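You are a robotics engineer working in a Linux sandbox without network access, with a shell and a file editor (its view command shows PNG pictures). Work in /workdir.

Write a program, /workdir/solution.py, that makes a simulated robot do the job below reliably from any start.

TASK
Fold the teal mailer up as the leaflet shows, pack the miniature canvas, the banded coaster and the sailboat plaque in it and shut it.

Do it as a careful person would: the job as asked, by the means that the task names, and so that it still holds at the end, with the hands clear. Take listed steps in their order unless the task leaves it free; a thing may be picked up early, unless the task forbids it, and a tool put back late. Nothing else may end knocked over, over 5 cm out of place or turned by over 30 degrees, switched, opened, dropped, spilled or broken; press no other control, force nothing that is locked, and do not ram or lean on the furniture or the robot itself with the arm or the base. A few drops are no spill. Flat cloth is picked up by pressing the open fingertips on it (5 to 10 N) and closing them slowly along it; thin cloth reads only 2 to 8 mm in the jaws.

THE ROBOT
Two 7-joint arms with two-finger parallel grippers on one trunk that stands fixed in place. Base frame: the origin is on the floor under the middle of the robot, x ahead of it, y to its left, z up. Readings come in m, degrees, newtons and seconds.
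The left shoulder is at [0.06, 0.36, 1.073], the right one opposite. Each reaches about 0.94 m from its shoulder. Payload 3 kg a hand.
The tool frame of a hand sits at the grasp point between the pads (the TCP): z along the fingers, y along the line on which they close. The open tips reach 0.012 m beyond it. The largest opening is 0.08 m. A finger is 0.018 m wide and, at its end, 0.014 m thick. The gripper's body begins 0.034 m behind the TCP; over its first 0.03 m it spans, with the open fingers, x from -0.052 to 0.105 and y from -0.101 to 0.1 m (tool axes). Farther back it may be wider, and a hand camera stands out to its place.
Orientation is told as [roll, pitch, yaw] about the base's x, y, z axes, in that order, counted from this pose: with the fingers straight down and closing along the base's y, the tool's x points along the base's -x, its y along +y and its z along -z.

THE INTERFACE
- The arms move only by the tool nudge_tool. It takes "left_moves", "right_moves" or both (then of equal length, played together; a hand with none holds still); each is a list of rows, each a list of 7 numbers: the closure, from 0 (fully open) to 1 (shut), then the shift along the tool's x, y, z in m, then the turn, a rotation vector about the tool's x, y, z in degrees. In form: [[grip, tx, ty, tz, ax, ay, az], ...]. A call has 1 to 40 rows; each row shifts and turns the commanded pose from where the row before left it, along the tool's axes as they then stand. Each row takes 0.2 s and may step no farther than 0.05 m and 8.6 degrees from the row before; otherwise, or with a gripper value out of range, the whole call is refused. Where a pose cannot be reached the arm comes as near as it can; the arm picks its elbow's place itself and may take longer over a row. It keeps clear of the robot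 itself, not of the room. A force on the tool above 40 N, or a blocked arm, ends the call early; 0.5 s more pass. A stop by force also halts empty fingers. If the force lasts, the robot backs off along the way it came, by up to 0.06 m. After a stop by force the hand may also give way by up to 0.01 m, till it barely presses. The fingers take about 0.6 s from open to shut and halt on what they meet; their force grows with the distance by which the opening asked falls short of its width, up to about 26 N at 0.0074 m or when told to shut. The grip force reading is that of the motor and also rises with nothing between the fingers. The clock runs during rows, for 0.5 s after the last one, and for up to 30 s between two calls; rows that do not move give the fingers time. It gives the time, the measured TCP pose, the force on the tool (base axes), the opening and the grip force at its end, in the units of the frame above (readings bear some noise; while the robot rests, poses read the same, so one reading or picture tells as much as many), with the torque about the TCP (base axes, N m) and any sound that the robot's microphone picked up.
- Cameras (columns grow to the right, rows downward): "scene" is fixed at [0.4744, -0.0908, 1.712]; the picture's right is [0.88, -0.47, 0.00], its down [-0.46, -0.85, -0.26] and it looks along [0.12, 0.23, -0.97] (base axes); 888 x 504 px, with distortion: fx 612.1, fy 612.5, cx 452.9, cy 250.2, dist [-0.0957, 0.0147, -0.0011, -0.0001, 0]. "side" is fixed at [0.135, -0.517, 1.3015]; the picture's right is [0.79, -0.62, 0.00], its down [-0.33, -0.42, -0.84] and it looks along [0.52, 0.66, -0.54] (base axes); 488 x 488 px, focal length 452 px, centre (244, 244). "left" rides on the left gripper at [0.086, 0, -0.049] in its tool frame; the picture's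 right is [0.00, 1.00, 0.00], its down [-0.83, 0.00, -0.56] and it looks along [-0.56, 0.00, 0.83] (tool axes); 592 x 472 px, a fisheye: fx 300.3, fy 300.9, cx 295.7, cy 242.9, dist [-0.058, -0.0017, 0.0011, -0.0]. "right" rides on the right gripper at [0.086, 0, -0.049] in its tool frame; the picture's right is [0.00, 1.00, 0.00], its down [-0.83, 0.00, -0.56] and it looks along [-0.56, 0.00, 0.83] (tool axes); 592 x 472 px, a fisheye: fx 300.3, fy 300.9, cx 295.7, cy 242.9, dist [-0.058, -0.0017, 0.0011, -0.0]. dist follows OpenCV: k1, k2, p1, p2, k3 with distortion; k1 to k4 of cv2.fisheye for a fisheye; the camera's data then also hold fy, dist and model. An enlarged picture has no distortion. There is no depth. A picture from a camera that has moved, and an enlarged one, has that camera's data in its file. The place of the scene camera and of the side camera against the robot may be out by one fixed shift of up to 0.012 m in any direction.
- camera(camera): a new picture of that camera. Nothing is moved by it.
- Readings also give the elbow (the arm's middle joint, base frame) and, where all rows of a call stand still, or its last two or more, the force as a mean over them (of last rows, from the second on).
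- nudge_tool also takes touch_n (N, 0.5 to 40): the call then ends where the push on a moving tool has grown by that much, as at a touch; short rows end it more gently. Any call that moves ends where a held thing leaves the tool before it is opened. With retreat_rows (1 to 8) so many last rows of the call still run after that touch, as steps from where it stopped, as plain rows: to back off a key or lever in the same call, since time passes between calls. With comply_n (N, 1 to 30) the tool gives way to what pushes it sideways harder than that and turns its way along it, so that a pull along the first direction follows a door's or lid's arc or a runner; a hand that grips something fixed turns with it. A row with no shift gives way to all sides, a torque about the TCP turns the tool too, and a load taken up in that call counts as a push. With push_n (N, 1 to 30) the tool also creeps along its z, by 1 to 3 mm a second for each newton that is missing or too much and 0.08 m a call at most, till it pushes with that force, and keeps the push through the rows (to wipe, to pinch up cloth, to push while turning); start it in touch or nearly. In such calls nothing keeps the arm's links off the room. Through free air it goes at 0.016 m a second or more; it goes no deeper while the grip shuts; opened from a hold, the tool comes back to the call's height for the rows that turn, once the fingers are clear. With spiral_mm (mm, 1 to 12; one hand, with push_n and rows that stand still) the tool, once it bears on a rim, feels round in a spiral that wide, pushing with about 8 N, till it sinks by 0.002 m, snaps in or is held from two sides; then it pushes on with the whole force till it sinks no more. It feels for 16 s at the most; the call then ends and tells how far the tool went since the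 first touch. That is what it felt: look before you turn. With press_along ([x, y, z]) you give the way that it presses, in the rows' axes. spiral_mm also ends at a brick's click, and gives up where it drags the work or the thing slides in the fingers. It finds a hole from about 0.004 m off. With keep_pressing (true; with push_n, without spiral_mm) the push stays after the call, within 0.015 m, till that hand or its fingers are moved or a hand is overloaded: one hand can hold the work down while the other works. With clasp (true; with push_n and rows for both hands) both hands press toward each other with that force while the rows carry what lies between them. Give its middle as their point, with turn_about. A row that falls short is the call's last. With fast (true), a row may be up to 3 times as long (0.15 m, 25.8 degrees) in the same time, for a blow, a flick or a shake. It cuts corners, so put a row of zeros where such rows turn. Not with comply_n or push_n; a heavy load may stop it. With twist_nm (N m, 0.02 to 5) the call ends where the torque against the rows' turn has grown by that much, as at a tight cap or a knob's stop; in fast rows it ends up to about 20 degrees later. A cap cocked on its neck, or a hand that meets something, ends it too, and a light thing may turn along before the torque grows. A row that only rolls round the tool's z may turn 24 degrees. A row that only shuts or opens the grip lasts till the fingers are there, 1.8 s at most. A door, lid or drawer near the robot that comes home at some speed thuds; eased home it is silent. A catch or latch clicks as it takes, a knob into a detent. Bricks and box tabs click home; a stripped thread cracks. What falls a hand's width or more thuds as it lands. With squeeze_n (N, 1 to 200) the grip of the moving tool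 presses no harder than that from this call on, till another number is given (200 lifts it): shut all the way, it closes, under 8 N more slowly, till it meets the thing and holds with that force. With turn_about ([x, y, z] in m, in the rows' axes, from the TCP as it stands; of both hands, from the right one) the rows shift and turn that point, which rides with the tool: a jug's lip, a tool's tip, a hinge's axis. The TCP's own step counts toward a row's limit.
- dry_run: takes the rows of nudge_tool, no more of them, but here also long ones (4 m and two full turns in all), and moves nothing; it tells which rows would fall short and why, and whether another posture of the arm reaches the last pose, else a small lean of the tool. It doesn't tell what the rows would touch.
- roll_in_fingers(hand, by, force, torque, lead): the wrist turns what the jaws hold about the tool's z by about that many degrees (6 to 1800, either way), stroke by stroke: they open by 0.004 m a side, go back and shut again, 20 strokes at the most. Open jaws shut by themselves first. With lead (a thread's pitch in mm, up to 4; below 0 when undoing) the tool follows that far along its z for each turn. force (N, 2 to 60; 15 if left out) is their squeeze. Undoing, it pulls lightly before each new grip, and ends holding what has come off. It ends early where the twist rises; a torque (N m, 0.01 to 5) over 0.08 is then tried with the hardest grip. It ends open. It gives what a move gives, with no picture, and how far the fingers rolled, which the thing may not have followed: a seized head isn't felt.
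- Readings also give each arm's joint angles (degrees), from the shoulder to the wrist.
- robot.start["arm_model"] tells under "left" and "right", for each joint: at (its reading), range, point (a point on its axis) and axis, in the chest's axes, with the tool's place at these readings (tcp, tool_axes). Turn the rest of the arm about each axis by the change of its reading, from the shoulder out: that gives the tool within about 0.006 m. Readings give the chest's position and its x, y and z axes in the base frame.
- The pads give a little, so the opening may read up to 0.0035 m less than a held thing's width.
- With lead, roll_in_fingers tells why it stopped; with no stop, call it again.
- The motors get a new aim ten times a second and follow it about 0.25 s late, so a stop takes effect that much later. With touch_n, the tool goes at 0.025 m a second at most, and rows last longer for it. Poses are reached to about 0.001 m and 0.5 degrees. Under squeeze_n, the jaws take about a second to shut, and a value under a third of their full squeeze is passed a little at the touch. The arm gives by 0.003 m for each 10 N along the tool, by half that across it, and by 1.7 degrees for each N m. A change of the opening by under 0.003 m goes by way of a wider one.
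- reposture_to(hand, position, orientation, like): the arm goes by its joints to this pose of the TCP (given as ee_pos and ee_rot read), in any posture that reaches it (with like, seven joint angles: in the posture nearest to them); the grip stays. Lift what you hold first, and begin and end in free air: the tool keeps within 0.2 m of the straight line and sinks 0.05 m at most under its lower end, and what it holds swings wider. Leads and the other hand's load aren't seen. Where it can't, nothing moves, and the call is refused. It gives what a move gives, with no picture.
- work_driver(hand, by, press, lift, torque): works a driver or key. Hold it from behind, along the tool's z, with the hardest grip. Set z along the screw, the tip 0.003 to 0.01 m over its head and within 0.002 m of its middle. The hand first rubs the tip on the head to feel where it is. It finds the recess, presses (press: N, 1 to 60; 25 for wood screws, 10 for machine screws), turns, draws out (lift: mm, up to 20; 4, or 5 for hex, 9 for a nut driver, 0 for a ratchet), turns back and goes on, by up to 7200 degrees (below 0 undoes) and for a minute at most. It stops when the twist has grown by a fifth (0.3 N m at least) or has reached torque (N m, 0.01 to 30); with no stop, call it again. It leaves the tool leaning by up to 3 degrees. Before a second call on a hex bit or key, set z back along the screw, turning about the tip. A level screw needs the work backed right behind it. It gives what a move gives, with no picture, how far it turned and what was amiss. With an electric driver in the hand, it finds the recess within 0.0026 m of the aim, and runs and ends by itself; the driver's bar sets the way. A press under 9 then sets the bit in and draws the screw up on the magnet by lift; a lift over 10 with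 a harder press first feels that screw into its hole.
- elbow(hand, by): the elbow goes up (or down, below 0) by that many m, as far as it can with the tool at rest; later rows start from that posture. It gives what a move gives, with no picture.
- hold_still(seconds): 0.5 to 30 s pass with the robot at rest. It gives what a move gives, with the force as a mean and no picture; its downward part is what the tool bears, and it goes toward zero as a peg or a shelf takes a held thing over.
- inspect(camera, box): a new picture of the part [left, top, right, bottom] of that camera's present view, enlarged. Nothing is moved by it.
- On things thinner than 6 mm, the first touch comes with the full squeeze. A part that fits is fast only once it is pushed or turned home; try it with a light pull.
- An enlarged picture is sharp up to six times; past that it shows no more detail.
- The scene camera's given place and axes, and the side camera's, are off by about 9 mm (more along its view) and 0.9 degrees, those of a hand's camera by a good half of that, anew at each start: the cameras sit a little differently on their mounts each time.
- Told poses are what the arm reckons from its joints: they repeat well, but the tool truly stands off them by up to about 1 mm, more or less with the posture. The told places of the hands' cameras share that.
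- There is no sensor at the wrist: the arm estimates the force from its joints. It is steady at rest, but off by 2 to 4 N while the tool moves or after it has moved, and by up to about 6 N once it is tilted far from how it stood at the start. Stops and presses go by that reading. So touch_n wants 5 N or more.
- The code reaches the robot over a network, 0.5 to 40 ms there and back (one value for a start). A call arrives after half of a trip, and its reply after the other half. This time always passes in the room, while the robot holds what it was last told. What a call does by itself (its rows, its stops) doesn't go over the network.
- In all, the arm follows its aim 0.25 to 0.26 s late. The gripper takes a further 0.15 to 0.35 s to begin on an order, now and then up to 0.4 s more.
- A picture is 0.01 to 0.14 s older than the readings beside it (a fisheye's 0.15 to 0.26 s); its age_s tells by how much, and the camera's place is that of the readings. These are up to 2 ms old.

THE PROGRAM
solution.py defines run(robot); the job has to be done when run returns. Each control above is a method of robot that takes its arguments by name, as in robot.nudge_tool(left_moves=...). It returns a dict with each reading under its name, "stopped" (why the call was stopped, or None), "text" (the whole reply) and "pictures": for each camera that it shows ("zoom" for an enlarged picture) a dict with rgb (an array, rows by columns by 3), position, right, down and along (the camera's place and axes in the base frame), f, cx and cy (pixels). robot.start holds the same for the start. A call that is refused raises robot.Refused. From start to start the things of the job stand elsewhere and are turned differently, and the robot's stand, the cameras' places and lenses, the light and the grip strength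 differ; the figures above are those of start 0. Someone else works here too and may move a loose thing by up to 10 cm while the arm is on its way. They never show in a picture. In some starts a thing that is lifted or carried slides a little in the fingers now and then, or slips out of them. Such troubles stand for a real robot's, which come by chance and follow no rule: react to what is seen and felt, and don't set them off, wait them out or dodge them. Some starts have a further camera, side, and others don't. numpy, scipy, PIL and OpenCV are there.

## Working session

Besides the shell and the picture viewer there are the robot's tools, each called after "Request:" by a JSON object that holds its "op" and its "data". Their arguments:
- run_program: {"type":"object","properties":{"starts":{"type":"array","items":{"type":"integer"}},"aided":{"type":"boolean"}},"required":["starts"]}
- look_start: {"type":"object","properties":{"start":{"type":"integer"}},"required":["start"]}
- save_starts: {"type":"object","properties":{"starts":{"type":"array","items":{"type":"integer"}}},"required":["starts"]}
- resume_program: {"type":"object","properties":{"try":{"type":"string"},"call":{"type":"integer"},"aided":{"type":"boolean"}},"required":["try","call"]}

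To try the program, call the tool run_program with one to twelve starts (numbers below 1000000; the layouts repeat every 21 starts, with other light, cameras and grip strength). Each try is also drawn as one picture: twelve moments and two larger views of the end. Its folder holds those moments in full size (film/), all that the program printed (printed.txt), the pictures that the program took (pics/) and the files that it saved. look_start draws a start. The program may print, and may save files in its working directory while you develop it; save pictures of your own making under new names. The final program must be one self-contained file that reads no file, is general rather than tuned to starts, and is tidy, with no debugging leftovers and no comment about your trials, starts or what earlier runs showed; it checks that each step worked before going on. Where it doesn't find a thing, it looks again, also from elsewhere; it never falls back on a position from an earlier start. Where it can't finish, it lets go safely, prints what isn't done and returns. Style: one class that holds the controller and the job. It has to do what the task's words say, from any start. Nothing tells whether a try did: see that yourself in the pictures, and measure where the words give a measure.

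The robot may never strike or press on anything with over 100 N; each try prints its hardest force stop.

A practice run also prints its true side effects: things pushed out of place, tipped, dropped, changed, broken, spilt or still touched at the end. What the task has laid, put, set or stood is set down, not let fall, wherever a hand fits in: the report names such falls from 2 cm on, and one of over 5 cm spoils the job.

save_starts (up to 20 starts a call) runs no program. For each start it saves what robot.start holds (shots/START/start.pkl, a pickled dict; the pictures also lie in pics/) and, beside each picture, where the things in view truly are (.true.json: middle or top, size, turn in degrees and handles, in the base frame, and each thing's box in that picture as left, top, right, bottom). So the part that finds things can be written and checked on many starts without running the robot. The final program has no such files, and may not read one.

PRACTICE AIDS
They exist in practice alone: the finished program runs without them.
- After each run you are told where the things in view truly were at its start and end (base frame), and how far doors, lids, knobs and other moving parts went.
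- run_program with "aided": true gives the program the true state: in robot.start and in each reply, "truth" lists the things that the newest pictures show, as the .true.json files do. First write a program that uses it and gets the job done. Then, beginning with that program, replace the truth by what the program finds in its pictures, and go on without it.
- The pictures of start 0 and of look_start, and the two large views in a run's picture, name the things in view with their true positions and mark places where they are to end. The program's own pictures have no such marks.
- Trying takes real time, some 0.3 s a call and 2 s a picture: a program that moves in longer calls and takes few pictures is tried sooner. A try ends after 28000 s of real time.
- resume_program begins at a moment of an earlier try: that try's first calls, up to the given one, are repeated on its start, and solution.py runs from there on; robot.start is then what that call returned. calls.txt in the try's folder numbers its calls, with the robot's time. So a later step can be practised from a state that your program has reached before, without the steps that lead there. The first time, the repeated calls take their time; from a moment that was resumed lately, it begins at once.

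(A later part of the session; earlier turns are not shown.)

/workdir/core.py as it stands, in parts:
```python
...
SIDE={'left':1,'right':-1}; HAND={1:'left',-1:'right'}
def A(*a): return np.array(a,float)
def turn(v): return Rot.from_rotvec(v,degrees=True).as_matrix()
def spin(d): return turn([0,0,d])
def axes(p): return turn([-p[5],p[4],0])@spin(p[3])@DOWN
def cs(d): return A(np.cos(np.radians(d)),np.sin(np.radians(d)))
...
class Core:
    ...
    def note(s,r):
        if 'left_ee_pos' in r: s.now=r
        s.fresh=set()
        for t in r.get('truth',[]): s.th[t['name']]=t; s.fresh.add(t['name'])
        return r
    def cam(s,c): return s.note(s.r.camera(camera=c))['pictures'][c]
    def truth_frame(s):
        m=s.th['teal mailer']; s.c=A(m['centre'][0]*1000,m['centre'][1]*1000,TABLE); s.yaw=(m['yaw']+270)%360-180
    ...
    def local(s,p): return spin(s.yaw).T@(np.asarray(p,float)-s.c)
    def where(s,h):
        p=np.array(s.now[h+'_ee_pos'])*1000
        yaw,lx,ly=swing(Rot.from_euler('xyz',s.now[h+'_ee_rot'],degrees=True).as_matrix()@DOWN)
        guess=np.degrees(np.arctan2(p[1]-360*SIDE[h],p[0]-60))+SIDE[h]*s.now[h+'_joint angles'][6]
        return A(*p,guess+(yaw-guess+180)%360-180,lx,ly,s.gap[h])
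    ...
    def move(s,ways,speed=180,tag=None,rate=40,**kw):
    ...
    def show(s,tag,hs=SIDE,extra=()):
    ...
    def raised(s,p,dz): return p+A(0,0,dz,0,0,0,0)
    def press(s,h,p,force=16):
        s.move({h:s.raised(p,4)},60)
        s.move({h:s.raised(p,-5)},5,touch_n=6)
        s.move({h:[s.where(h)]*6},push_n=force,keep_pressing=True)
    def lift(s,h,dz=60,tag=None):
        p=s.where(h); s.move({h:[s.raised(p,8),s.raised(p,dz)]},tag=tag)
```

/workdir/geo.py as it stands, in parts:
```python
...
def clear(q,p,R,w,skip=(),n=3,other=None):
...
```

Request:
{"op": "run_program", "data": {"starts": [8], "aided": true}}

```text
start 8: the program ran to its end; ended at 24 s after 15 calls; force stops 0; side effects: mailer is still touched; mailer back is still touched; picture: runs/022_start8/film.png
truly, at the start (base frame, m): teal mailer middle [0.504, 0.18, 0.741], turned -89.0 degrees; miniature canvas middle [0.714, -0.089, 0.748], turned -118.0 degrees; teal mailer inside top [0.508, 0.181, 0.743], turned -89.0 degrees; banded coaster middle [0.514, -0.156, 0.748], turned 57.0 degrees; sailboat plaque middle [0.439, -0.141, 0.749], turned -77.0 degrees; teal mailer left back ear middle [0.586, 0.297, 0.741], turned to 0.0 degrees (shut 90.0, open 0.0); teal mailer left lid wing middle [0.672, 0.286, 0.741], turned to 0.0 degrees (shut 90.0, open 0.0); teal mailer back wall middle [0.589, 0.182, 0.741], turned to -0.0 degrees (shut 90.0, open 0.0); teal mailer left outer wall middle [0.502, 0.303, 0.741], turned to -0.0 degrees (shut 90.0, open 0.0); teal mailer lid middle [0.673, 0.183, 0.741], turned to -0.0 degrees (shut 90.0, open 0.0); teal mailer left wall top middle [0.501, 0.335, 0.741], turned to 0.0 degrees (shut 90.0, open 0.0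); teal mailer left inner wall middle [0.501, 0.367, 0.741], turned to 0.0 degrees (shut 90.0, open 0.0); holed disc middle [0.635, 0.459, 0.75], turned -90.0 degrees; teal mailer tuck flap middle [0.753, 0.184, 0.741], turned to -0.0 degrees (shut 90.0, open 0.0); teal mailer right inner wall middle [0.507, -0.006, 0.741], turned to 0.0 degrees (shut 90.0, open 0.0); teal mailer left front ear middle [0.418, 0.294, 0.741], turned to -0.0 degrees (shut 90.0, open 0.0)
truly, at the end (base frame, m): teal mailer middle [0.505, 0.183, 0.741], turned -89.0 degrees; miniature canvas middle [0.714, -0.089, 0.748], turned -118.0 degrees; teal mailer inside top [0.509, 0.183, 0.743], turned -89.0 degrees; banded coaster middle [0.514, -0.156, 0.748], turned 57.0 degrees; sailboat plaque middle [0.439, -0.141, 0.749], turned -77.0 degrees; teal mailer back wall middle [0.59, 0.184, 0.741], turned to -0.0 degrees (shut 90.0, open 0.0); teal mailer front wall middle [0.42, 0.182, 0.742], turned to 0.0 degrees (shut 90.0, open 0.0); teal mailer right back ear middle [0.591, 0.069, 0.742], turned to 0.1 degrees (shut 90.0, open 0.0); teal mailer right outer wall middle [0.507, 0.06, 0.742], turned to 0.0 degrees (shut 90.0, open 0.0); teal mailer left front ear middle [0.419, 0.296, 0.742], turned to -0.0 degrees (shut 90.0, open 0.0); teal mailer lid middle [0.674, 0.185, 0.741], turned to 0.0 degrees (shut 90.0, open 0.0); teal mailer left back ear middle [0.587, 0.299, 0.742], turned to 0.0 degrees (shut 90.0, open 0.0); teal mailer right wall top middle [0.507, 0.028, 0.742], turned to -0.0 degrees (shut 90.0, open 0.0); teal mailer right lid wing middle [0.677, 0.082, 0.742], turned to 0.0 degrees (shut 90.0, open 0.0); teal mailer left outer wall middle [0.503, 0.305, 0.742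], turned to 0.0 degrees (shut 90.0, open 0.0); teal mailer right front ear middle [0.422, 0.067, 0.742], turned to 0.0 degrees (shut 90.0, open 0.0)
truly, parts that move: teal mailer left back ear turns from 90 (shut) to 0 (open) degrees: 0 at the start, 0 to 0 on the way, 0 at the end; teal mailer left lid wing turns from 90 (shut) to 0 (open) degrees: 0 at the start, 0 to 0 on the way, 0 at the end; teal mailer back wall turns from 90 (shut) to 0 (open) degrees: -0 at the start, -0 to -0 on the way, -0 at the end; teal mailer left outer wall turns from 90 (shut) to 0 (open) degrees: -0 at the start, -0 to -0 on the way, 0 at the end; teal mailer lid turns from 90 (shut) to 0 (open) degrees: -0 at the start, -0 to -0 on the way, 0 at the end; teal mailer left wall top turns from 90 (shut) to 0 (open) degrees: 0 at the start, 0 to 0 on the way, 0 at the end; teal mailer left inner wall turns from 90 (shut) to 0 (open) degrees: 0 at the start, 0 to 0 on the way, 0 at the end; teal mailer tuck flap turns from 90 (shut) to 0 (open) degrees: -0 at the start, -0 to -0 on the way, -0 at the end
[17] edge |L [-136.8 32.1 -1.5] F[ 0.4 -0.5 0.3] op0.0 | M[1, 3, 1] 0/0
[18] edge |L [-136.8 31.7 -1.6] F[ 0.1 0.4 -0.1] op0.0 | M[1, 3, 1] 0/0
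[19] edge |L [-137. 31.5 -2. ] F[-0.4 -0.3 0. ] op0.0 | M[1, 3, 1] 0/0
[20] edge |L [-136.8 32.1 -1.6] F[-0.2 -0.8 0.4] op0.0 | M[1, 3, 1] 0/0
[23] lift42 |L [-117.9 32. 41. ] F[ 0.2 0.7 -0.6] op0.0 | M[1, 3, 1] 0/0
[24] off |L [-143.7 32. 40.6] F[-0.8 -0.8 0.5] op0.0 | M[1, 3, 1] 0/0
STOPPED
```

```bash
cd /workdir
cat > steps.py <<'E'
from core import *
L,R='left','right'
def drag(s,spots,c1,yaw1,force=10):
    c0,y0=s.c.copy(),s.yaw
    def pose(h,t,z):
        p=A(0,0,0,0,-10,15*SIDE[h],0); p[:3]=c0+(c1-c0)*t+spin(y0+(yaw1-y0)*t)@A(*spots[h],z)-axes(p)@A(9,14*SIDE[h],TIP); return p
    s.move({h:pose(h,0,50) for h in spots}); s.move({h:pose(h,0,6) for h in spots},80)
    s.move({h:pose(h,0,2.5) for h in spots},6)
    n=int(abs(yaw1-y0)/4)+2
    s.move({h:[pose(h,0,2.5)]*5+[pose(h,t,2.5) for t in np.linspace(0,1,n)[1:]] for h in spots},50,push_n=force,tag='drag')
    s.move({h:[s.raised(s.where(h),d) for d in (8,70)] for h in spots},tag='up')
def front(s):
    hp=s.pose((52,-28,3),90,(0,-20),80,point=(9,0,TIP))
    B=lambda x,z,lean=-30:s.pose((x,35,z),0,(lean,0),0,(-9,0,TIP))
    s.move({R:s.raised(hp,50),L:B(-135,60)})
    s.press(R,hp,16)
    s.move({L:[B(-130,0),B(-120,-18),B(-103,-18)]},80,tag='under')
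    s.move({L:[B(-103,0),B(-98,18),B(-85,34),B(-58,42,-20)]},50,tag='90')
    s.move({L:B(-100,42,-10)},tag='off')
    P=lambda a,gap=0,r=40:s.pose((-56.5-r*cs(a)[0],32,1.5+r*cs(a)[1]),-90,(a-90,0),gap)
    s.lift(R,80); s.move({R:s.pose((60,-200,120),90,(0,-20),80),L:B(-100,90,0)})
    s.move({L:[P(75,60,80),P(75,60)]})
    s.move({L:P(75)},tag='pinch'); print(s.now['left_gripper_force'])
    s.move({L:[P(90),P(100),P(112)]},30,tag='112',rate=20)
    s.move({L:[P(100),P(92)]},30,tag='92',rate=20)
    s.move({L:P(92,60)},tag='open'); s.cam('side')
    s.note(s.r.hold_still(seconds=10)); s.show('10s')
E
cat > solution.py <<'E'
import sys; sys.path.insert(0,'/workdir')
from steps import *
@guarded
def run(s):
    s.cam('scene'); s.truth_frame()
    drag(s,{L:(0,185),R:(0,-185)},s.c+A(-40,-60,0),0); s.cam('scene'); s.truth_frame(); front(s)
E
```

```text
(no output)
```

Request:
{"op": "run_program", "data": {"starts": [8], "aided": true}}

```text
start 8: the program ran to its end; ended at 47 s after 23 calls; force stops 0; side effects: none; picture: runs/023_start8/film.png
truly, at the start (base frame, m): teal mailer middle [0.504, 0.18, 0.741], turned -89.0 degrees; miniature canvas middle [0.714, -0.089, 0.748], turned -118.0 degrees; teal mailer inside top [0.508, 0.181, 0.743], turned -89.0 degrees; banded coaster middle [0.514, -0.156, 0.748], turned 57.0 degrees; sailboat plaque middle [0.439, -0.141, 0.749], turned -77.0 degrees; teal mailer left back ear middle [0.586, 0.297, 0.741], turned to 0.0 degrees (shut 90.0, open 0.0); teal mailer left lid wing middle [0.672, 0.286, 0.741], turned to 0.0 degrees (shut 90.0, open 0.0); teal mailer back wall middle [0.589, 0.182, 0.741], turned to -0.0 degrees (shut 90.0, open 0.0); teal mailer left outer wall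 middle [0.502, 0.303, 0.741], turned to -0.0 degrees (shut 90.0, open 0.0); teal mailer lid middle [0.673, 0.183, 0.741], turned to -0.0 degrees (shut 90.0, open 0.0); teal mailer left wall top middle [0.501, 0.335, 0.741], turned to 0.0 degrees (shut 90.0, open 0.0); teal mailer left inner wall middle [0.501, 0.367, 0.741], turned to 0.0 degrees (shut 90.0, open 0.0); holed disc middle [0.635, 0.459, 0.75], turned -90.0 degrees; teal mailer tuck flap middle [0.753, 0.184, 0.741], turned to -0.0 degrees (shut 90.0, open 0.0); teal mailer right inner wall middle [0.507, -0.006, 0.741], turned to 0.0 degrees (shut 90.0, open 0.0); teal mailer left front ear middle [0.418, 0.294, 0.741], turned to -0.0 degrees (shut 90.0, open 0.0)
truly, at the end (base frame, m): teal mailer middle [0.488, 0.136, 0.742], turned -91.0 degrees; miniature canvas middle [0.714, -0.089, 0.748], turned -118.0 degrees; teal mailer inside top [0.492, 0.136, 0.743], turned -91.0 degrees; banded coaster middle [0.514, -0.156, 0.748], turned 57.0 degrees; sailboat plaque middle [0.439, -0.141, 0.749], turned -77.0 degrees; teal mailer front wall middle [0.407, 0.138, 0.757], turned to 32.0 degrees (shut 90.0, open 0.0); teal mailer left front ear middle [0.411, 0.252, 0.756], turned to 0.0 degrees (shut 90.0, open 0.0); teal mailer left outer wall middle [0.491, 0.258, 0.742], turned to 0.0 degrees (shut 90.0, open 0.0); teal mailer right inner wall middle [0.483, -0.051, 0.742], turned to 0.1 degrees (shut 90.0, open 0.0); teal mailer right front ear middle [0.405, 0.023, 0.756], turned to 0.1 degrees (shut 90.0, open 0.0); teal mailer right wall top middle [0.484, -0.019, 0.742], turned to -0.1 degrees (shut 90.0, open 0.0); teal mailer left wall top middle [0.491, 0.291, 0.742], turned to -0.1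 degrees (shut 90.0, open 0.0); teal mailer right outer wall middle [0.485, 0.013, 0.742], turned to 0.0 degrees (shut 90.0, open 0.0); teal mailer right back ear middle [0.569, 0.019, 0.742], turned to 0.4 degrees (shut 90.0, open 0.0); teal mailer back wall middle [0.573, 0.134, 0.742], turned to -0.0 degrees (shut 90.0, open 0.0); teal mailer left inner wall middle [0.492, 0.322, 0.742], turned to 0.2 degrees (shut 90.0, open 0.0)
truly, parts that move: teal mailer left back ear turns from 90 (shut) to 0 (open) degrees: 0 at the start, 0 to 0.1 on the way, 0.1 at the end; teal mailer left lid wing turns from 90 (shut) to 0 (open) degrees: 0 at the start, 0 to 0 on the way, 0 at the end; teal mailer back wall turns from 90 (shut) to 0 (open) degrees: -0 at the start, -0.1 to 0.3 on the way, -0 at the end; teal mailer left outer wall turns from 90 (shut) to 0 (open) degrees: -0 at the start, -0 to 0.1 on the way, 0 at the end; teal mailer lid turns from 90 (shut) to 0 (open) degrees: -0 at the start, -0 to -0 on the way, 0 at the end; teal mailer left wall top turns from 90 (shut) to 0 (open) degrees: 0 at the start, -0.2 to 0 on the way, -0.1 at the end; teal mailer left inner wall turns from 90 (shut) to 0 (open) degrees: 0 at the start, 0 to 0.2 on the way, 0.2 at the end; teal mailer tuck flap turns from 90 (shut) to 0 (open) degrees: -0 at the start, -0 to -0 on the way, -0 at the end
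[8] drag |L [-28.7 113.1 6.8] F[3.3 3.3 4.6] op0.0 |R [ -29.1 -223.8 4.9] F[ 5.5 7.9 18.4] op0.0 err[ 6.1 7.4 -2.8 0.5 -0.7 -0.4] | M[-33, -44, 2] 0/0
[9] up |L [-29.1 112.3 75. ] F[ 0.2 -1. -1.1] op0.0 |R [ -32.9 -227.9 64.5] F[ 0.1 -1.4 -0.6] op0.0 err[ -3.6 -4.1 -10.3 -0.2 0.7 0.4] | M[-34, -46, 2] -1/0
[20] under |L [-111.3 35.2 -22.3] F[-6.1 -0.8 0. ] op0.0 | M[1, 1, 1] 0/0
[23] 90 |L [-66.5 35.4 38.5] F[-5.7 -0.4 -1.2] op0.0 | F=83 M[4, 3, 2] -1/0
[24] off |L [-108.1 34.6 41.6] F[0.8 0.7 0.5] op0.0 | F=39 M[4, 3, 1] -1/0
[31] pinch |L [-67. 32. 39.5] F[ 1.1 0.4 -0.2] op0.0 | F=32 M[17, 3, 2] -1/0
15.9
[34] 112 |L [-42.2 32. 38.7] F[ 0. -1.1 -0.5] op0.0 | F=32 M[17, 3, 2] -1/0
[36] 92 |L [-55.2 31.6 41.7] F[ 0.9 0.6 -1. ] op0.0 | F=32 M[17, 3, 2] -1/0
[37] open |L [-54.8 32.4 41.2] F[-0.5 -0.8 0.8] op59.8 | F=32 M[17, 3, 2] -1/0
[47] 10s |L [-54.8 32.2 41.2] F[-0.5 -1.5 0.9] op59.8 |R [ 60.1 -199.3 120.8] F[-0.5 0.4 0.9] op80.0 | F=32 M[17, 3, 2] -1/0
```

```bash
cd /workdir
cut -c1-70 runs/023_start8/calls.txt | sed -n 12,22p
cat > solution.py <<'E'
import sys; sys.path.insert(0,'/workdir')
from steps import *
@guarded
def run(s):
    s.cam('scene'); s.truth_frame()
    s.move({L:s.pose((-130,35,60),0)})
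    s.lift(R,70); hp=s.pose((0,-178,3),90,(0,-15),80,point=(9,0,TIP)); s.move({R:s.raised(hp,60)}); s.press(R,hp,20)
    B=lambda x,z,lean=-15:s.pose((x,-10,z),0,(lean,0),0,(-9,0,TIP))
    def C(t,r=46): return B(-56.5-r*cs(t)[0]-1.5*cs(t)[1],1.5+r*cs(t)[1]-1.5*cs(t)[0],-15 if t<125 else 8)
    def wait(t): s.note(s.r.hold_still(seconds=t)); return s.ang('F')
    s.move({L:[B(-135,60),B(-130,15),B(-105,15)]},80)
    for top,dwell in ((90,0.5),(90,10),(110,0.5),(130,0.5),(150,0.5),(170,0.5),(170,10)):
        way=[C(t) for t in range(30,top+1,10)]
        s.move({L:way},80); a=wait(dwell); f=s.now['left_wrist_force']
        s.move({L:way[::-1]+[C(20,50)]},120); s.cam('side')
        print(top,dwell,'held',a,np.round(f,1),'set',s.ang('F'),wait(2),wait(8))
    s.show('end')
E
```

```text
12 19.9 s nudge_tool
13 23.1 s nudge_tool
14 24.0 s nudge_tool
15 25.1 s nudge_tool
16 26.9 s nudge_tool
17 30.2 s nudge_tool
18 31.4 s nudge_tool
19 33.9 s nudge_tool
20 35.6 s nudge_tool
21 36.9 s nudge_tool
22 36.9 s camera
```

Request:
{"op": "resume_program", "data": {"try": "023_start8", "call": 14, "aided": true}}

```text
start 8: the program ran to its end; ended at 136 s after 40 calls; force stops 1, the hardest at 40 N; side effects: mailer front is still touched; mailer right inner is still touched; picture: runs/024_start8/film.png
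truly, at the start (base frame, m): teal mailer middle [0.504, 0.18, 0.741], turned -89.0 degrees; miniature canvas middle [0.714, -0.089, 0.748], turned -118.0 degrees; teal mailer inside top [0.508, 0.181, 0.743], turned -89.0 degrees; banded coaster middle [0.514, -0.156, 0.748], turned 57.0 degrees; sailboat plaque middle [0.439, -0.141, 0.749], turned -77.0 degrees; teal mailer left back ear middle [0.586, 0.297, 0.741], turned to 0.0 degrees (shut 90.0, open 0.0); teal mailer left lid wing middle [0.672, 0.286, 0.741], turned to 0.0 degrees (shut 90.0, open 0.0); teal mailer back wall middle [0.589, 0.182, 0.741], turned to -0.0 degrees (shut 90.0, open 0.0); teal mailer left outer wall middle [0.502, 0.303, 0.741], turned to -0.0 degrees (shut 90.0, open 0.0); teal mailer lid middle [0.673, 0.183, 0.741], turned to -0.0 degrees (shut 90.0, open 0.0); teal mailer left wall top middle [0.501, 0.335, 0.741], turned to 0.0 degrees (shut 90.0, open 0.0); teal mailer left inner wall middle [0.501, 0.367, 0.741], turned to 0.0 degrees (shut 90.0, open 0.0); holed disc middle [0.635, 0.459, 0.75], turned -90.0 degrees; teal mailer tuck flap middle [0.753, 0.184, 0.741], turned to -0.0 degrees (shut 90.0, open 0.0); teal mailer right inner wall middle [0.507, -0.006, 0.741], turned to 0.0 degrees (shut 90.0, open 0.0); teal mailer left front ear middle [0.418, 0.294, 0.741], turned to -0.0 degrees (shut 90.0, open 0.0)
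truly, at the end (base frame, m): teal mailer middle [0.488, 0.137, 0.741], turned -94.0 degrees; miniature canvas middle [0.714, -0.089, 0.748], turned -118.0 degrees; teal mailer inside top [0.492, 0.137, 0.743], turned -94.0 degrees; banded coaster middle [0.514, -0.156, 0.748], turned 57.0 degrees; sailboat plaque middle [0.439, -0.141, 0.749], turned -77.0 degrees; teal mailer right inner wall middle [0.476, -0.049, 0.742], turned to 0.2 degrees (shut 90.0, open 0.0); teal mailer right wall top middle [0.478, -0.017, 0.742], turned to -0.2 degrees (shut 90.0, open 0.0); teal mailer front wall middle [0.453, 0.14, 0.761], turned to 137.0 degrees (shut 90.0, open 0.0); teal mailer right outer wall middle [0.48, 0.015, 0.742], turned to 0.0 degrees (shut 90.0, open 0.0); teal mailer right front ear middle [0.444, 0.025, 0.761], turned to -2.1 degrees (shut 90.0, open 0.0); teal mailer right back ear middle [0.565, 0.017, 0.742], turned to 0.5 degrees (shut 90.0, open 0.0); teal mailer back wall middle [0.574, 0.132, 0.742], turned to 0.0 degrees (shut 90.0, open 0.0); teal mailer left front ear middle [0.459, 0.254, 0.761], turned to -2.1 degrees (shut 90.0, open 0.0); teal mailer left outer wall middle [0.496, 0.26, 0.741], turned to 0.0 degrees (shut 90.0, open 0.0); teal mailer left wall top middle [0.498, 0.292, 0.741], turned to -0.1 degrees (shut 90.0, open 0.0); teal mailer left back ear middle [0.58, 0.246, 0.742], turned to 0.2 degrees (shut 90.0, open 0.0)
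truly, parts that move: teal mailer left back ear turns from 90 (shut) to 0 (open) degrees: 0 at the start, 0 to 0.2 on the way, 0.2 at the end; teal mailer left lid wing turns from 90 (shut) to 0 (open) degrees: 0 at the start, 0 to 0 on the way, 0 at the end; teal mailer back wall turns from 90 (shut) to 0 (open) degrees: -0 at the start, -0.1 to 0.3 on the way, 0 at the end; teal mailer left outer wall turns from 90 (shut) to 0 (open) degrees: -0 at the start, -0 to 0.1 on the way, 0 at the end; teal mailer lid turns from 90 (shut) to 0 (open) degrees: -0 at the start, -0 to -0 on the way, 0 at the end; teal mailer left wall top turns from 90 (shut) to 0 (open) degrees: 0 at the start, -0.2 to 0 on the way, -0.1 at the end; teal mailer left inner wall turns from 90 (shut) to 0 (open) degrees: 0 at the start, 0 to 0.2 on the way, 0.2 at the end; teal mailer tuck flap turns from 90 (shut) to 0 (open) degrees: -0 at the start, -0 to -0 on the way, -0 at the end
90 0.5 held 84.9 [-4.9  0.7 -1.1] set 43.9 43.9 43.9
90 10 held 86.2 [-4.1  0.6 -0.8] set 49.6 49.6 49.5
110 0.5 held 105.9 [-4.2  0.1  0.2] set 56.2 56.2 56.2
130 0.5 held 126.5 [-3.3 -1.5  1.5] set 67.5 67.5 67.5
150 0.5 held 142.4 [-6.   0.  11.9] set 77.2 77.2 77.2
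[136] None |L [-22.9 -10.3 32.2] F[-1.8 0.2 7.5] op0.0 err[-2.6 -0.2 20. 0. 0. 0. ] | F=138 eLF=-2 eRF=-2 M[13, 1, 2] -3/0 stopped in row 17 (right hand): the force on the tool passed its limit at 40 N (the readings are from after the stop); the commanded pose is now the m
STOPPED
```

```bash
cd /workdir
cat > solution.py <<'E'
import sys; sys.path.insert(0,'/workdir')
from steps import *
@guarded
def run(s):
    s.cam('scene'); s.truth_frame()
    s.move({L:s.pose((-130,35,60),0)})
    s.lift(R,70); hp=s.pose((0,-178,3),90,(0,-15),80,point=(9,0,TIP)); s.move({R:s.raised(hp,60)}); s.press(R,hp,20)
    B=lambda x,z,lean=-15,k=-9:s.pose((x,-25,z),0,(lean,0),0,(k,0,TIP))
    def C(t,r=46): return B(-56.5-r*cs(t)[0]-1.5*cs(t)[1],1.5+r*cs(t)[1]-1.5*cs(t)[0],-15)
    def D(t,r=46): return B(-56.5-r*cs(t)[0]+1.5*cs(t)[1],1.5+r*cs(t)[1]+1.5*cs(t)[0],8,9)
    def wait(t): s.note(s.r.hold_still(seconds=t)); return s.ang('F')
    s.move({L:[B(-135,60),B(-130,15),B(-105,15)]},80); s.cam('side')
    def fwd(top,dwell):
        way=[C(t) for t in range(30,top+1,10)]
        s.move({L:way},80); a=wait(dwell); f=s.now['left_wrist_force']
        s.move({L:way[::-1]+[C(20,50)]},120)
        print('fwd',top,dwell,'held',a,np.round(f,1),'set',s.ang('F'))
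    fwd(110,0.5); fwd(110,5); fwd(110,15); fwd(110,30)
    s.move({L:[C(20,90),C(70,95),D(110,90),D(110)]})
    for low in (50,35,20,5):
        way=[D(t) for t in range(100,low,-10)]+[D(low)]
        s.move({L:way},80); a=s.ang('F'); s.move({L:way[::-1]},120); print('back',a,'set',s.ang('F'))
    s.move({L:[D(110,90),C(70,95),C(10,90),C(5,70),C(5,52)]}); fwd(110,0.5)
E
```

```text
(no output)
```

Request:
{"op": "resume_program", "data": {"try": "023_start8", "call": 14, "aided": true}}

```text
start 8: the program ran to its end; ended at 136 s after 34 calls; force stops 0; side effects: mailer right inner is still touched; picture: runs/025_start8/film.png
truly, at the start (base frame, m): teal mailer middle [0.504, 0.18, 0.741], turned -89.0 degrees; miniature canvas middle [0.714, -0.089, 0.748], turned -118.0 degrees; teal mailer inside top [0.508, 0.181, 0.743], turned -89.0 degrees; banded coaster middle [0.514, -0.156, 0.748], turned 57.0 degrees; sailboat plaque middle [0.439, -0.141, 0.749], turned -77.0 degrees; teal mailer left back ear middle [0.586, 0.297, 0.741], turned to 0.0 degrees (shut 90.0, open 0.0); teal mailer left lid wing middle [0.672, 0.286, 0.741], turned to 0.0 degrees (shut 90.0, open 0.0); teal mailer back wall middle [0.589, 0.182, 0.741], turned to -0.0 degrees (shut 90.0, open 0.0); teal mailer left outer wall middle [0.502, 0.303, 0.741], turned to -0.0 degrees (shut 90.0, open 0.0); teal mailer lid middle [0.673, 0.183, 0.741], turned to -0.0 degrees (shut 90.0, open 0.0); teal mailer left wall top middle [0.501, 0.335, 0.741], turned to 0.0 degrees (shut 90.0, open 0.0); teal mailer left inner wall middle [0.501, 0.367, 0.741], turned to 0.0 degrees (shut 90.0, open 0.0); holed disc middle [0.635, 0.459, 0.75], turned -90.0 degrees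; teal mailer tuck flap middle [0.753, 0.184, 0.741], turned to -0.0 degrees (shut 90.0, open 0.0); teal mailer right inner wall middle [0.507, -0.006, 0.741], turned to 0.0 degrees (shut 90.0, open 0.0); teal mailer left front ear middle [0.418, 0.294, 0.741], turned to -0.0 degrees (shut 90.0, open 0.0)
truly, at the end (base frame, m): teal mailer middle [0.479, 0.138, 0.742], turned -92.0 degrees; miniature canvas middle [0.714, -0.089, 0.748], turned -118.0 degrees; teal mailer inside top [0.483, 0.138, 0.743], turned -92.0 degrees; banded coaster middle [0.514, -0.156, 0.748], turned 57.0 degrees; sailboat plaque middle [0.439, -0.141, 0.749], turned -77.0 degrees; teal mailer right inner wall middle [0.473, -0.048, 0.741], turned to 0.7 degrees (shut 90.0, open 0.0); teal mailer right wall top middle [0.474, -0.017, 0.741], turned to -0.1 degrees (shut 90.0, open 0.0); teal mailer right outer wall middle [0.475, 0.016, 0.742], turned to -0.8 degrees (shut 90.0, open 0.0); teal mailer front wall middle [0.406, 0.141, 0.765], turned to 54.1 degrees (shut 90.0, open 0.0); teal mailer right front ear middle [0.402, 0.026, 0.765], turned to 0.0 degrees (shut 90.0, open 0.0); teal mailer right back ear middle [0.559, 0.021, 0.742], turned to 0.4 degrees (shut 90.0, open 0.0); teal mailer left front ear middle [0.41, 0.255, 0.764], turned to 0.0 degrees (shut 90.0, open 0.0); teal mailer right lid wing middle [0.646, 0.029, 0.742], turned to 0.3 degrees (shut 90.0, open 0.0); teal mailer back wall middle [0.565, 0.135, 0.742], turned to -0.0 degrees (shut 90.0, open 0.0); teal mailer left outer wall middle [0.483, 0.261, 0.742], turned to 0.2 degrees (shut 90.0, open 0.0); teal mailer left wall top middle [0.484, 0.293, 0.742], turned to -0.1 degrees (shut 90.0, open 0.0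)
truly, parts that move: teal mailer left back ear turns from 90 (shut) to 0 (open) degrees: 0 at the start, 0 to 0.2 on the way, 0.2 at the end; teal mailer left lid wing turns from 90 (shut) to 0 (open) degrees: 0 at the start, 0 to 0 on the way, 0 at the end; teal mailer back wall turns from 90 (shut) to 0 (open) degrees: -0 at the start, -0.1 to -0 on the way, -0 at the end; teal mailer left outer wall turns from 90 (shut) to 0 (open) degrees: -0 at the start, -0 to 0.2 on the way, 0.2 at the end; teal mailer lid turns from 90 (shut) to 0 (open) degrees: -0 at the start, -0 to -0 on the way, 0 at the end; teal mailer left wall top turns from 90 (shut) to 0 (open) degrees: 0 at the start, -0.1 to 0 on the way, -0.1 at the end; teal mailer left inner wall turns from 90 (shut) to 0 (open) degrees: 0 at the start, 0 to 0 on the way, 0 at the end; teal mailer tuck flap turns from 90 (shut) to 0 (open) degrees: -0 at the start, -0 to -0 on the way, -0 at the end
fwd 110 0.5 held 104.6 [-3.2  0.8 -1.9] set 54.4
fwd 110 5 held 105.7 [-4.  -1.1  1.6] set 60.9
fwd 110 15 held 105.8 [-2.8 -0.3  2.2] set 61.9
fwd 110 30 held 105.3 [-4.1  1.2 -0.3] set 61.9
back 47.5 set 49.3
back 32.7 set 49.1
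back 19.4 set 39.4
back 3.4 set 23.1
fwd 110 0.5 held 105.3 [-4.4  0.3  1.4] set 54.1
```

```bash
cd /workdir
cat > arm.py <<'E'
"""offline arm model: IK along a path, joint margins, arm-arm distance"""
import pickle
from core import *
import geo
_d=pickle.load(open('/workdir/shots/0/start.pkl','rb')); AM=_d['arm_model']; CH=A(0,0,1073)
def fk(h,q):
    m=AM[h]; R,t=np.eye(3),np.zeros(3); P=[];X=[]
    for i in range(7):
        p=np.array(m['point'][i])*1000+CH; a=np.array(m['axis'][i]); P.append(R@p+t); X.append(R@a)
        r=turn(a*(q[i]-m['at'][i])); R,t=R@r,R@(p-r@p)+t
    return R@(np.array(m['tcp'])*1000+CH)+t,R@np.array(m['tool_axes']).T,np.array(P),np.array(X)
def ik(h,pose,q):
    q=np.array(q,float); Rt=axes(pose); lo,hi=np.array(AM[h]['range']).T
    for it in range(60):
        p,R,P,X=fk(h,q); e=np.r_[(pose[:3]-p)/300,Rot.from_matrix(Rt@R.T).as_rotvec()]
        J=np.vstack([np.cross(X,p-P).T/300,X.T]); Ji=J.T@np.linalg.inv(J@J.T+1e-4*np.eye(6))
        g=np.radians(-q*A(0,0,.1,0,.03,0,0)) if it<10 else np.zeros(7)
        d=Ji@e+g-Ji@J@g; d*=min(1,0.2/max(1e-9,np.abs(d).max())); q=np.clip(q+np.degrees(d),lo,hi)
        if np.linalg.norm(e)<1e-3 and it>=10: break
    return q,np.linalg.norm(e)*300
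def solve(h,pose,q=None):
    if q is None:
        q=np.array(AM[h]['at']); p0=A(*fk(h,q)[0],0,0,0,0)
        for t in np.linspace(0,1,7)[1:-1]: q,_=ik(h,p0+(pose-p0)*t,q)
    return ik(h,pose,q)
def spheres(h,q):
    p,R,P,X=fk(h,q); z=R[:,2]; o=[(p-z*d,50) for d in (130,170,210,250)]+[(P[5]+X[5]*d,62) for d in (-50,0,50)]
    o+=[(P[5]+(P[3]-P[5])*t,68) for t in (.25,.45,.65,.85,1)]
    return o
def gap2(a,b): return min(np.linalg.norm(p-q)-r-t for p,r in spheres('left',a) for q,t in spheres('right',b))
class Sim(Core):
    def __init__(s,c=(470,80),yaw=0): s.c=A(*c,TABLE); s.yaw=yaw; s.q={}; s.p={}
    def loc(s,p): return s.local(p[:3]),spin(-s.yaw)@axes(p),p[6]
    def check(s,tag,h,p,card=None,other=True,skip=('tip',),n=2):
        s.q[h],e=solve(h,p); s.p[h]=p; o='left' if h=='right' else 'right'; lo,hi=np.array(AM[h]['range']).T
        m=np.minimum(s.q[h]-lo,hi-s.q[h]); txt=f"{tag:10s} {h[0]} "+(f"UNREACH {e:.0f} " if e>1 else '')+f"j{m.argmin()+1}:{m.min():.0f} "
        oth=s.loc(s.p[o]) if other and o in s.p else None
        if oth: txt+=f"arms {gap2(s.q['left'],s.q['right']):.0f} "
        print(txt,*[f"{a:.0f}:{b}/{c}" for a,b,c in geo.clear(card or {},*s.loc(p),skip=skip,other=oth,n=n)])
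E
cat > t.py <<'E'
from arm import *
L,R='left','right'
s=Sim((504,180),1)
s.check('failedA',L,s.pose((28,20,3),-180,(15,0),60,point=(9,0,TIP))); print(s.q[L])
s.check('failedB',R,s.pose((-136,-25,4),0)); s.check('failedB',R,s.pose((-103,-25,38),0,(-10.4,0)));s.check('failedB',R,s.pose((-131,-70,53),0,(4,0)))
def curl(tb):
    e=lambda t:min(t,max(17,.42*t+5.5)); tl=min(np.arange(0,130,.5),key=lambda t:abs(e(t)-e(tb)*1.1*118/(118+58*cs(t)[0])))
    return tl,A(56.6,1.5)+58*cs(tb)+118*cs(tb+tl)
for c in ((400,80),(470,80),(580,80)):
  s=Sim(c); print(c)
  s.check('hold',L,s.pose((0,178,3),-90,(0,15),80,point=(9,0,TIP)),{'F':88})
  for tb in (10,30,50,65,80):
    tl,p=curl(tb); n=cs(tb+tl-90)
    s.check(f'{tb} {tl}',R,s.pose((p[0]+9*n[0],-60,p[1]+9*n[1]-(14 if tb<40 else 0)),-75,(0,-55)),{'F':88,'B':tb,'lid':tl},skip=('tip','neck'))
  for tb,tl,lean in ((41,38,45),(90,38,25),(150,4,20),(150,-45,30)):
    p=A(56.6,1.5)+52*cs(tb)+2*cs(tb-90)+(A(10,9) if tb<60 else 0)
    s.check(f'elbow{tb}',R,s.pose((p[0],-20,p[1]),180,(lean,0),0,(-9,0,TIP)),{'F':88,'B':tb,'lid':tl})
E
python t.py
```

```text
failedA    l j7:47  18:neck+/base 18:neck-/base
[   8.6   31.3    8.7  126.2   -0.    37.  -162.4]
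failedB    r j7:58 arms 8  22:neck+/table 22:neck-/table
failedB    r j7:46 arms 10  51:neck+/F 51:neck-/F
failedB    r j4:52 arms 9  68:neck+/F 68:neck-/F
(400, 80)
hold       l j4:21  18:neck+/Li 18:neck-/Li
10 7.5     r j2:50 arms 255  -8:body/wR -6:root-/wR
30 13.5    r j2:63 arms 241  -2:root-/wR 0:body/wR
50 36.5    r j4:45 arms 217  3:root-/tuck 8:root+/tuck
65 53.5    r j4:34 arms 197  7:root-/tuck 19:body/tuck
80 110.0   r j4:30 arms 189  -3:small/eRF -3:root-/eRF
elbow41    r j2:37 arms 135  -5:cam/table 2:small/lid
elbow90    r j2:59 arms 59  13:neck+/B 13:neck-/B
elbow150   r j4:61 arms 42  19:neck+/B 19:neck-/B
elbow150   r j2:58 arms 43  12:cam/table 15:small/lid
(470, 80)
hold       l j4:27  18:neck+/Li 18:neck-/Li
10 7.5     r j2:41 arms 281  -8:body/wR -6:root-/wR
30 13.5    r j2:54 arms 267  -2:root-/wR 0:body/wR
50 36.5    r j4:57 arms 243  3:root-/tuck 8:root+/tuck
65 53.5    r j4:44 arms 216  7:root-/tuck 19:body/tuck
80 110.0   r j4:39 arms 200  -3:small/eRF -3:root-/eRF
elbow41    r UNREACH 15 j2:11 arms 172  -5:cam/table 2:small/lid
elbow90    r j2:50 arms 87  13:neck+/B 13:neck-/B
elbow150   r j2:56 arms 58  19:neck+/B 19:neck-/B
elbow150   r j2:51 arms 68  12:cam/table 15:small/lid
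(580, 80)
hold       l j4:45  18:neck+/Li 18:neck-/Li
10 7.5     r j2:15 arms 301  -8:body/wR -6:root-/wR
30 13.5    r j2:36 arms 288  -2:root-/wR 0:body/wR
50 36.5    r j2:60 arms 268  3:root-/tuck 8:root+/tuck
65 53.5    r j4:63 arms 239  7:root-/tuck 19:body/tuck
80 110.0   r j4:55 arms 217  -3:small/eRF -3:root-/eRF
elbow41    r UNREACH 113 j2:16 arms 176  -5:cam/table 2:small/lid
elbow90    r j2:22 arms 113  13:neck+/B 13:neck-/B
elbow150   r j2:41 arms 78  19:neck+/B 19:neck-/B
elbow150   r j2:31 arms 94  12:cam/table 15:small/lid
```

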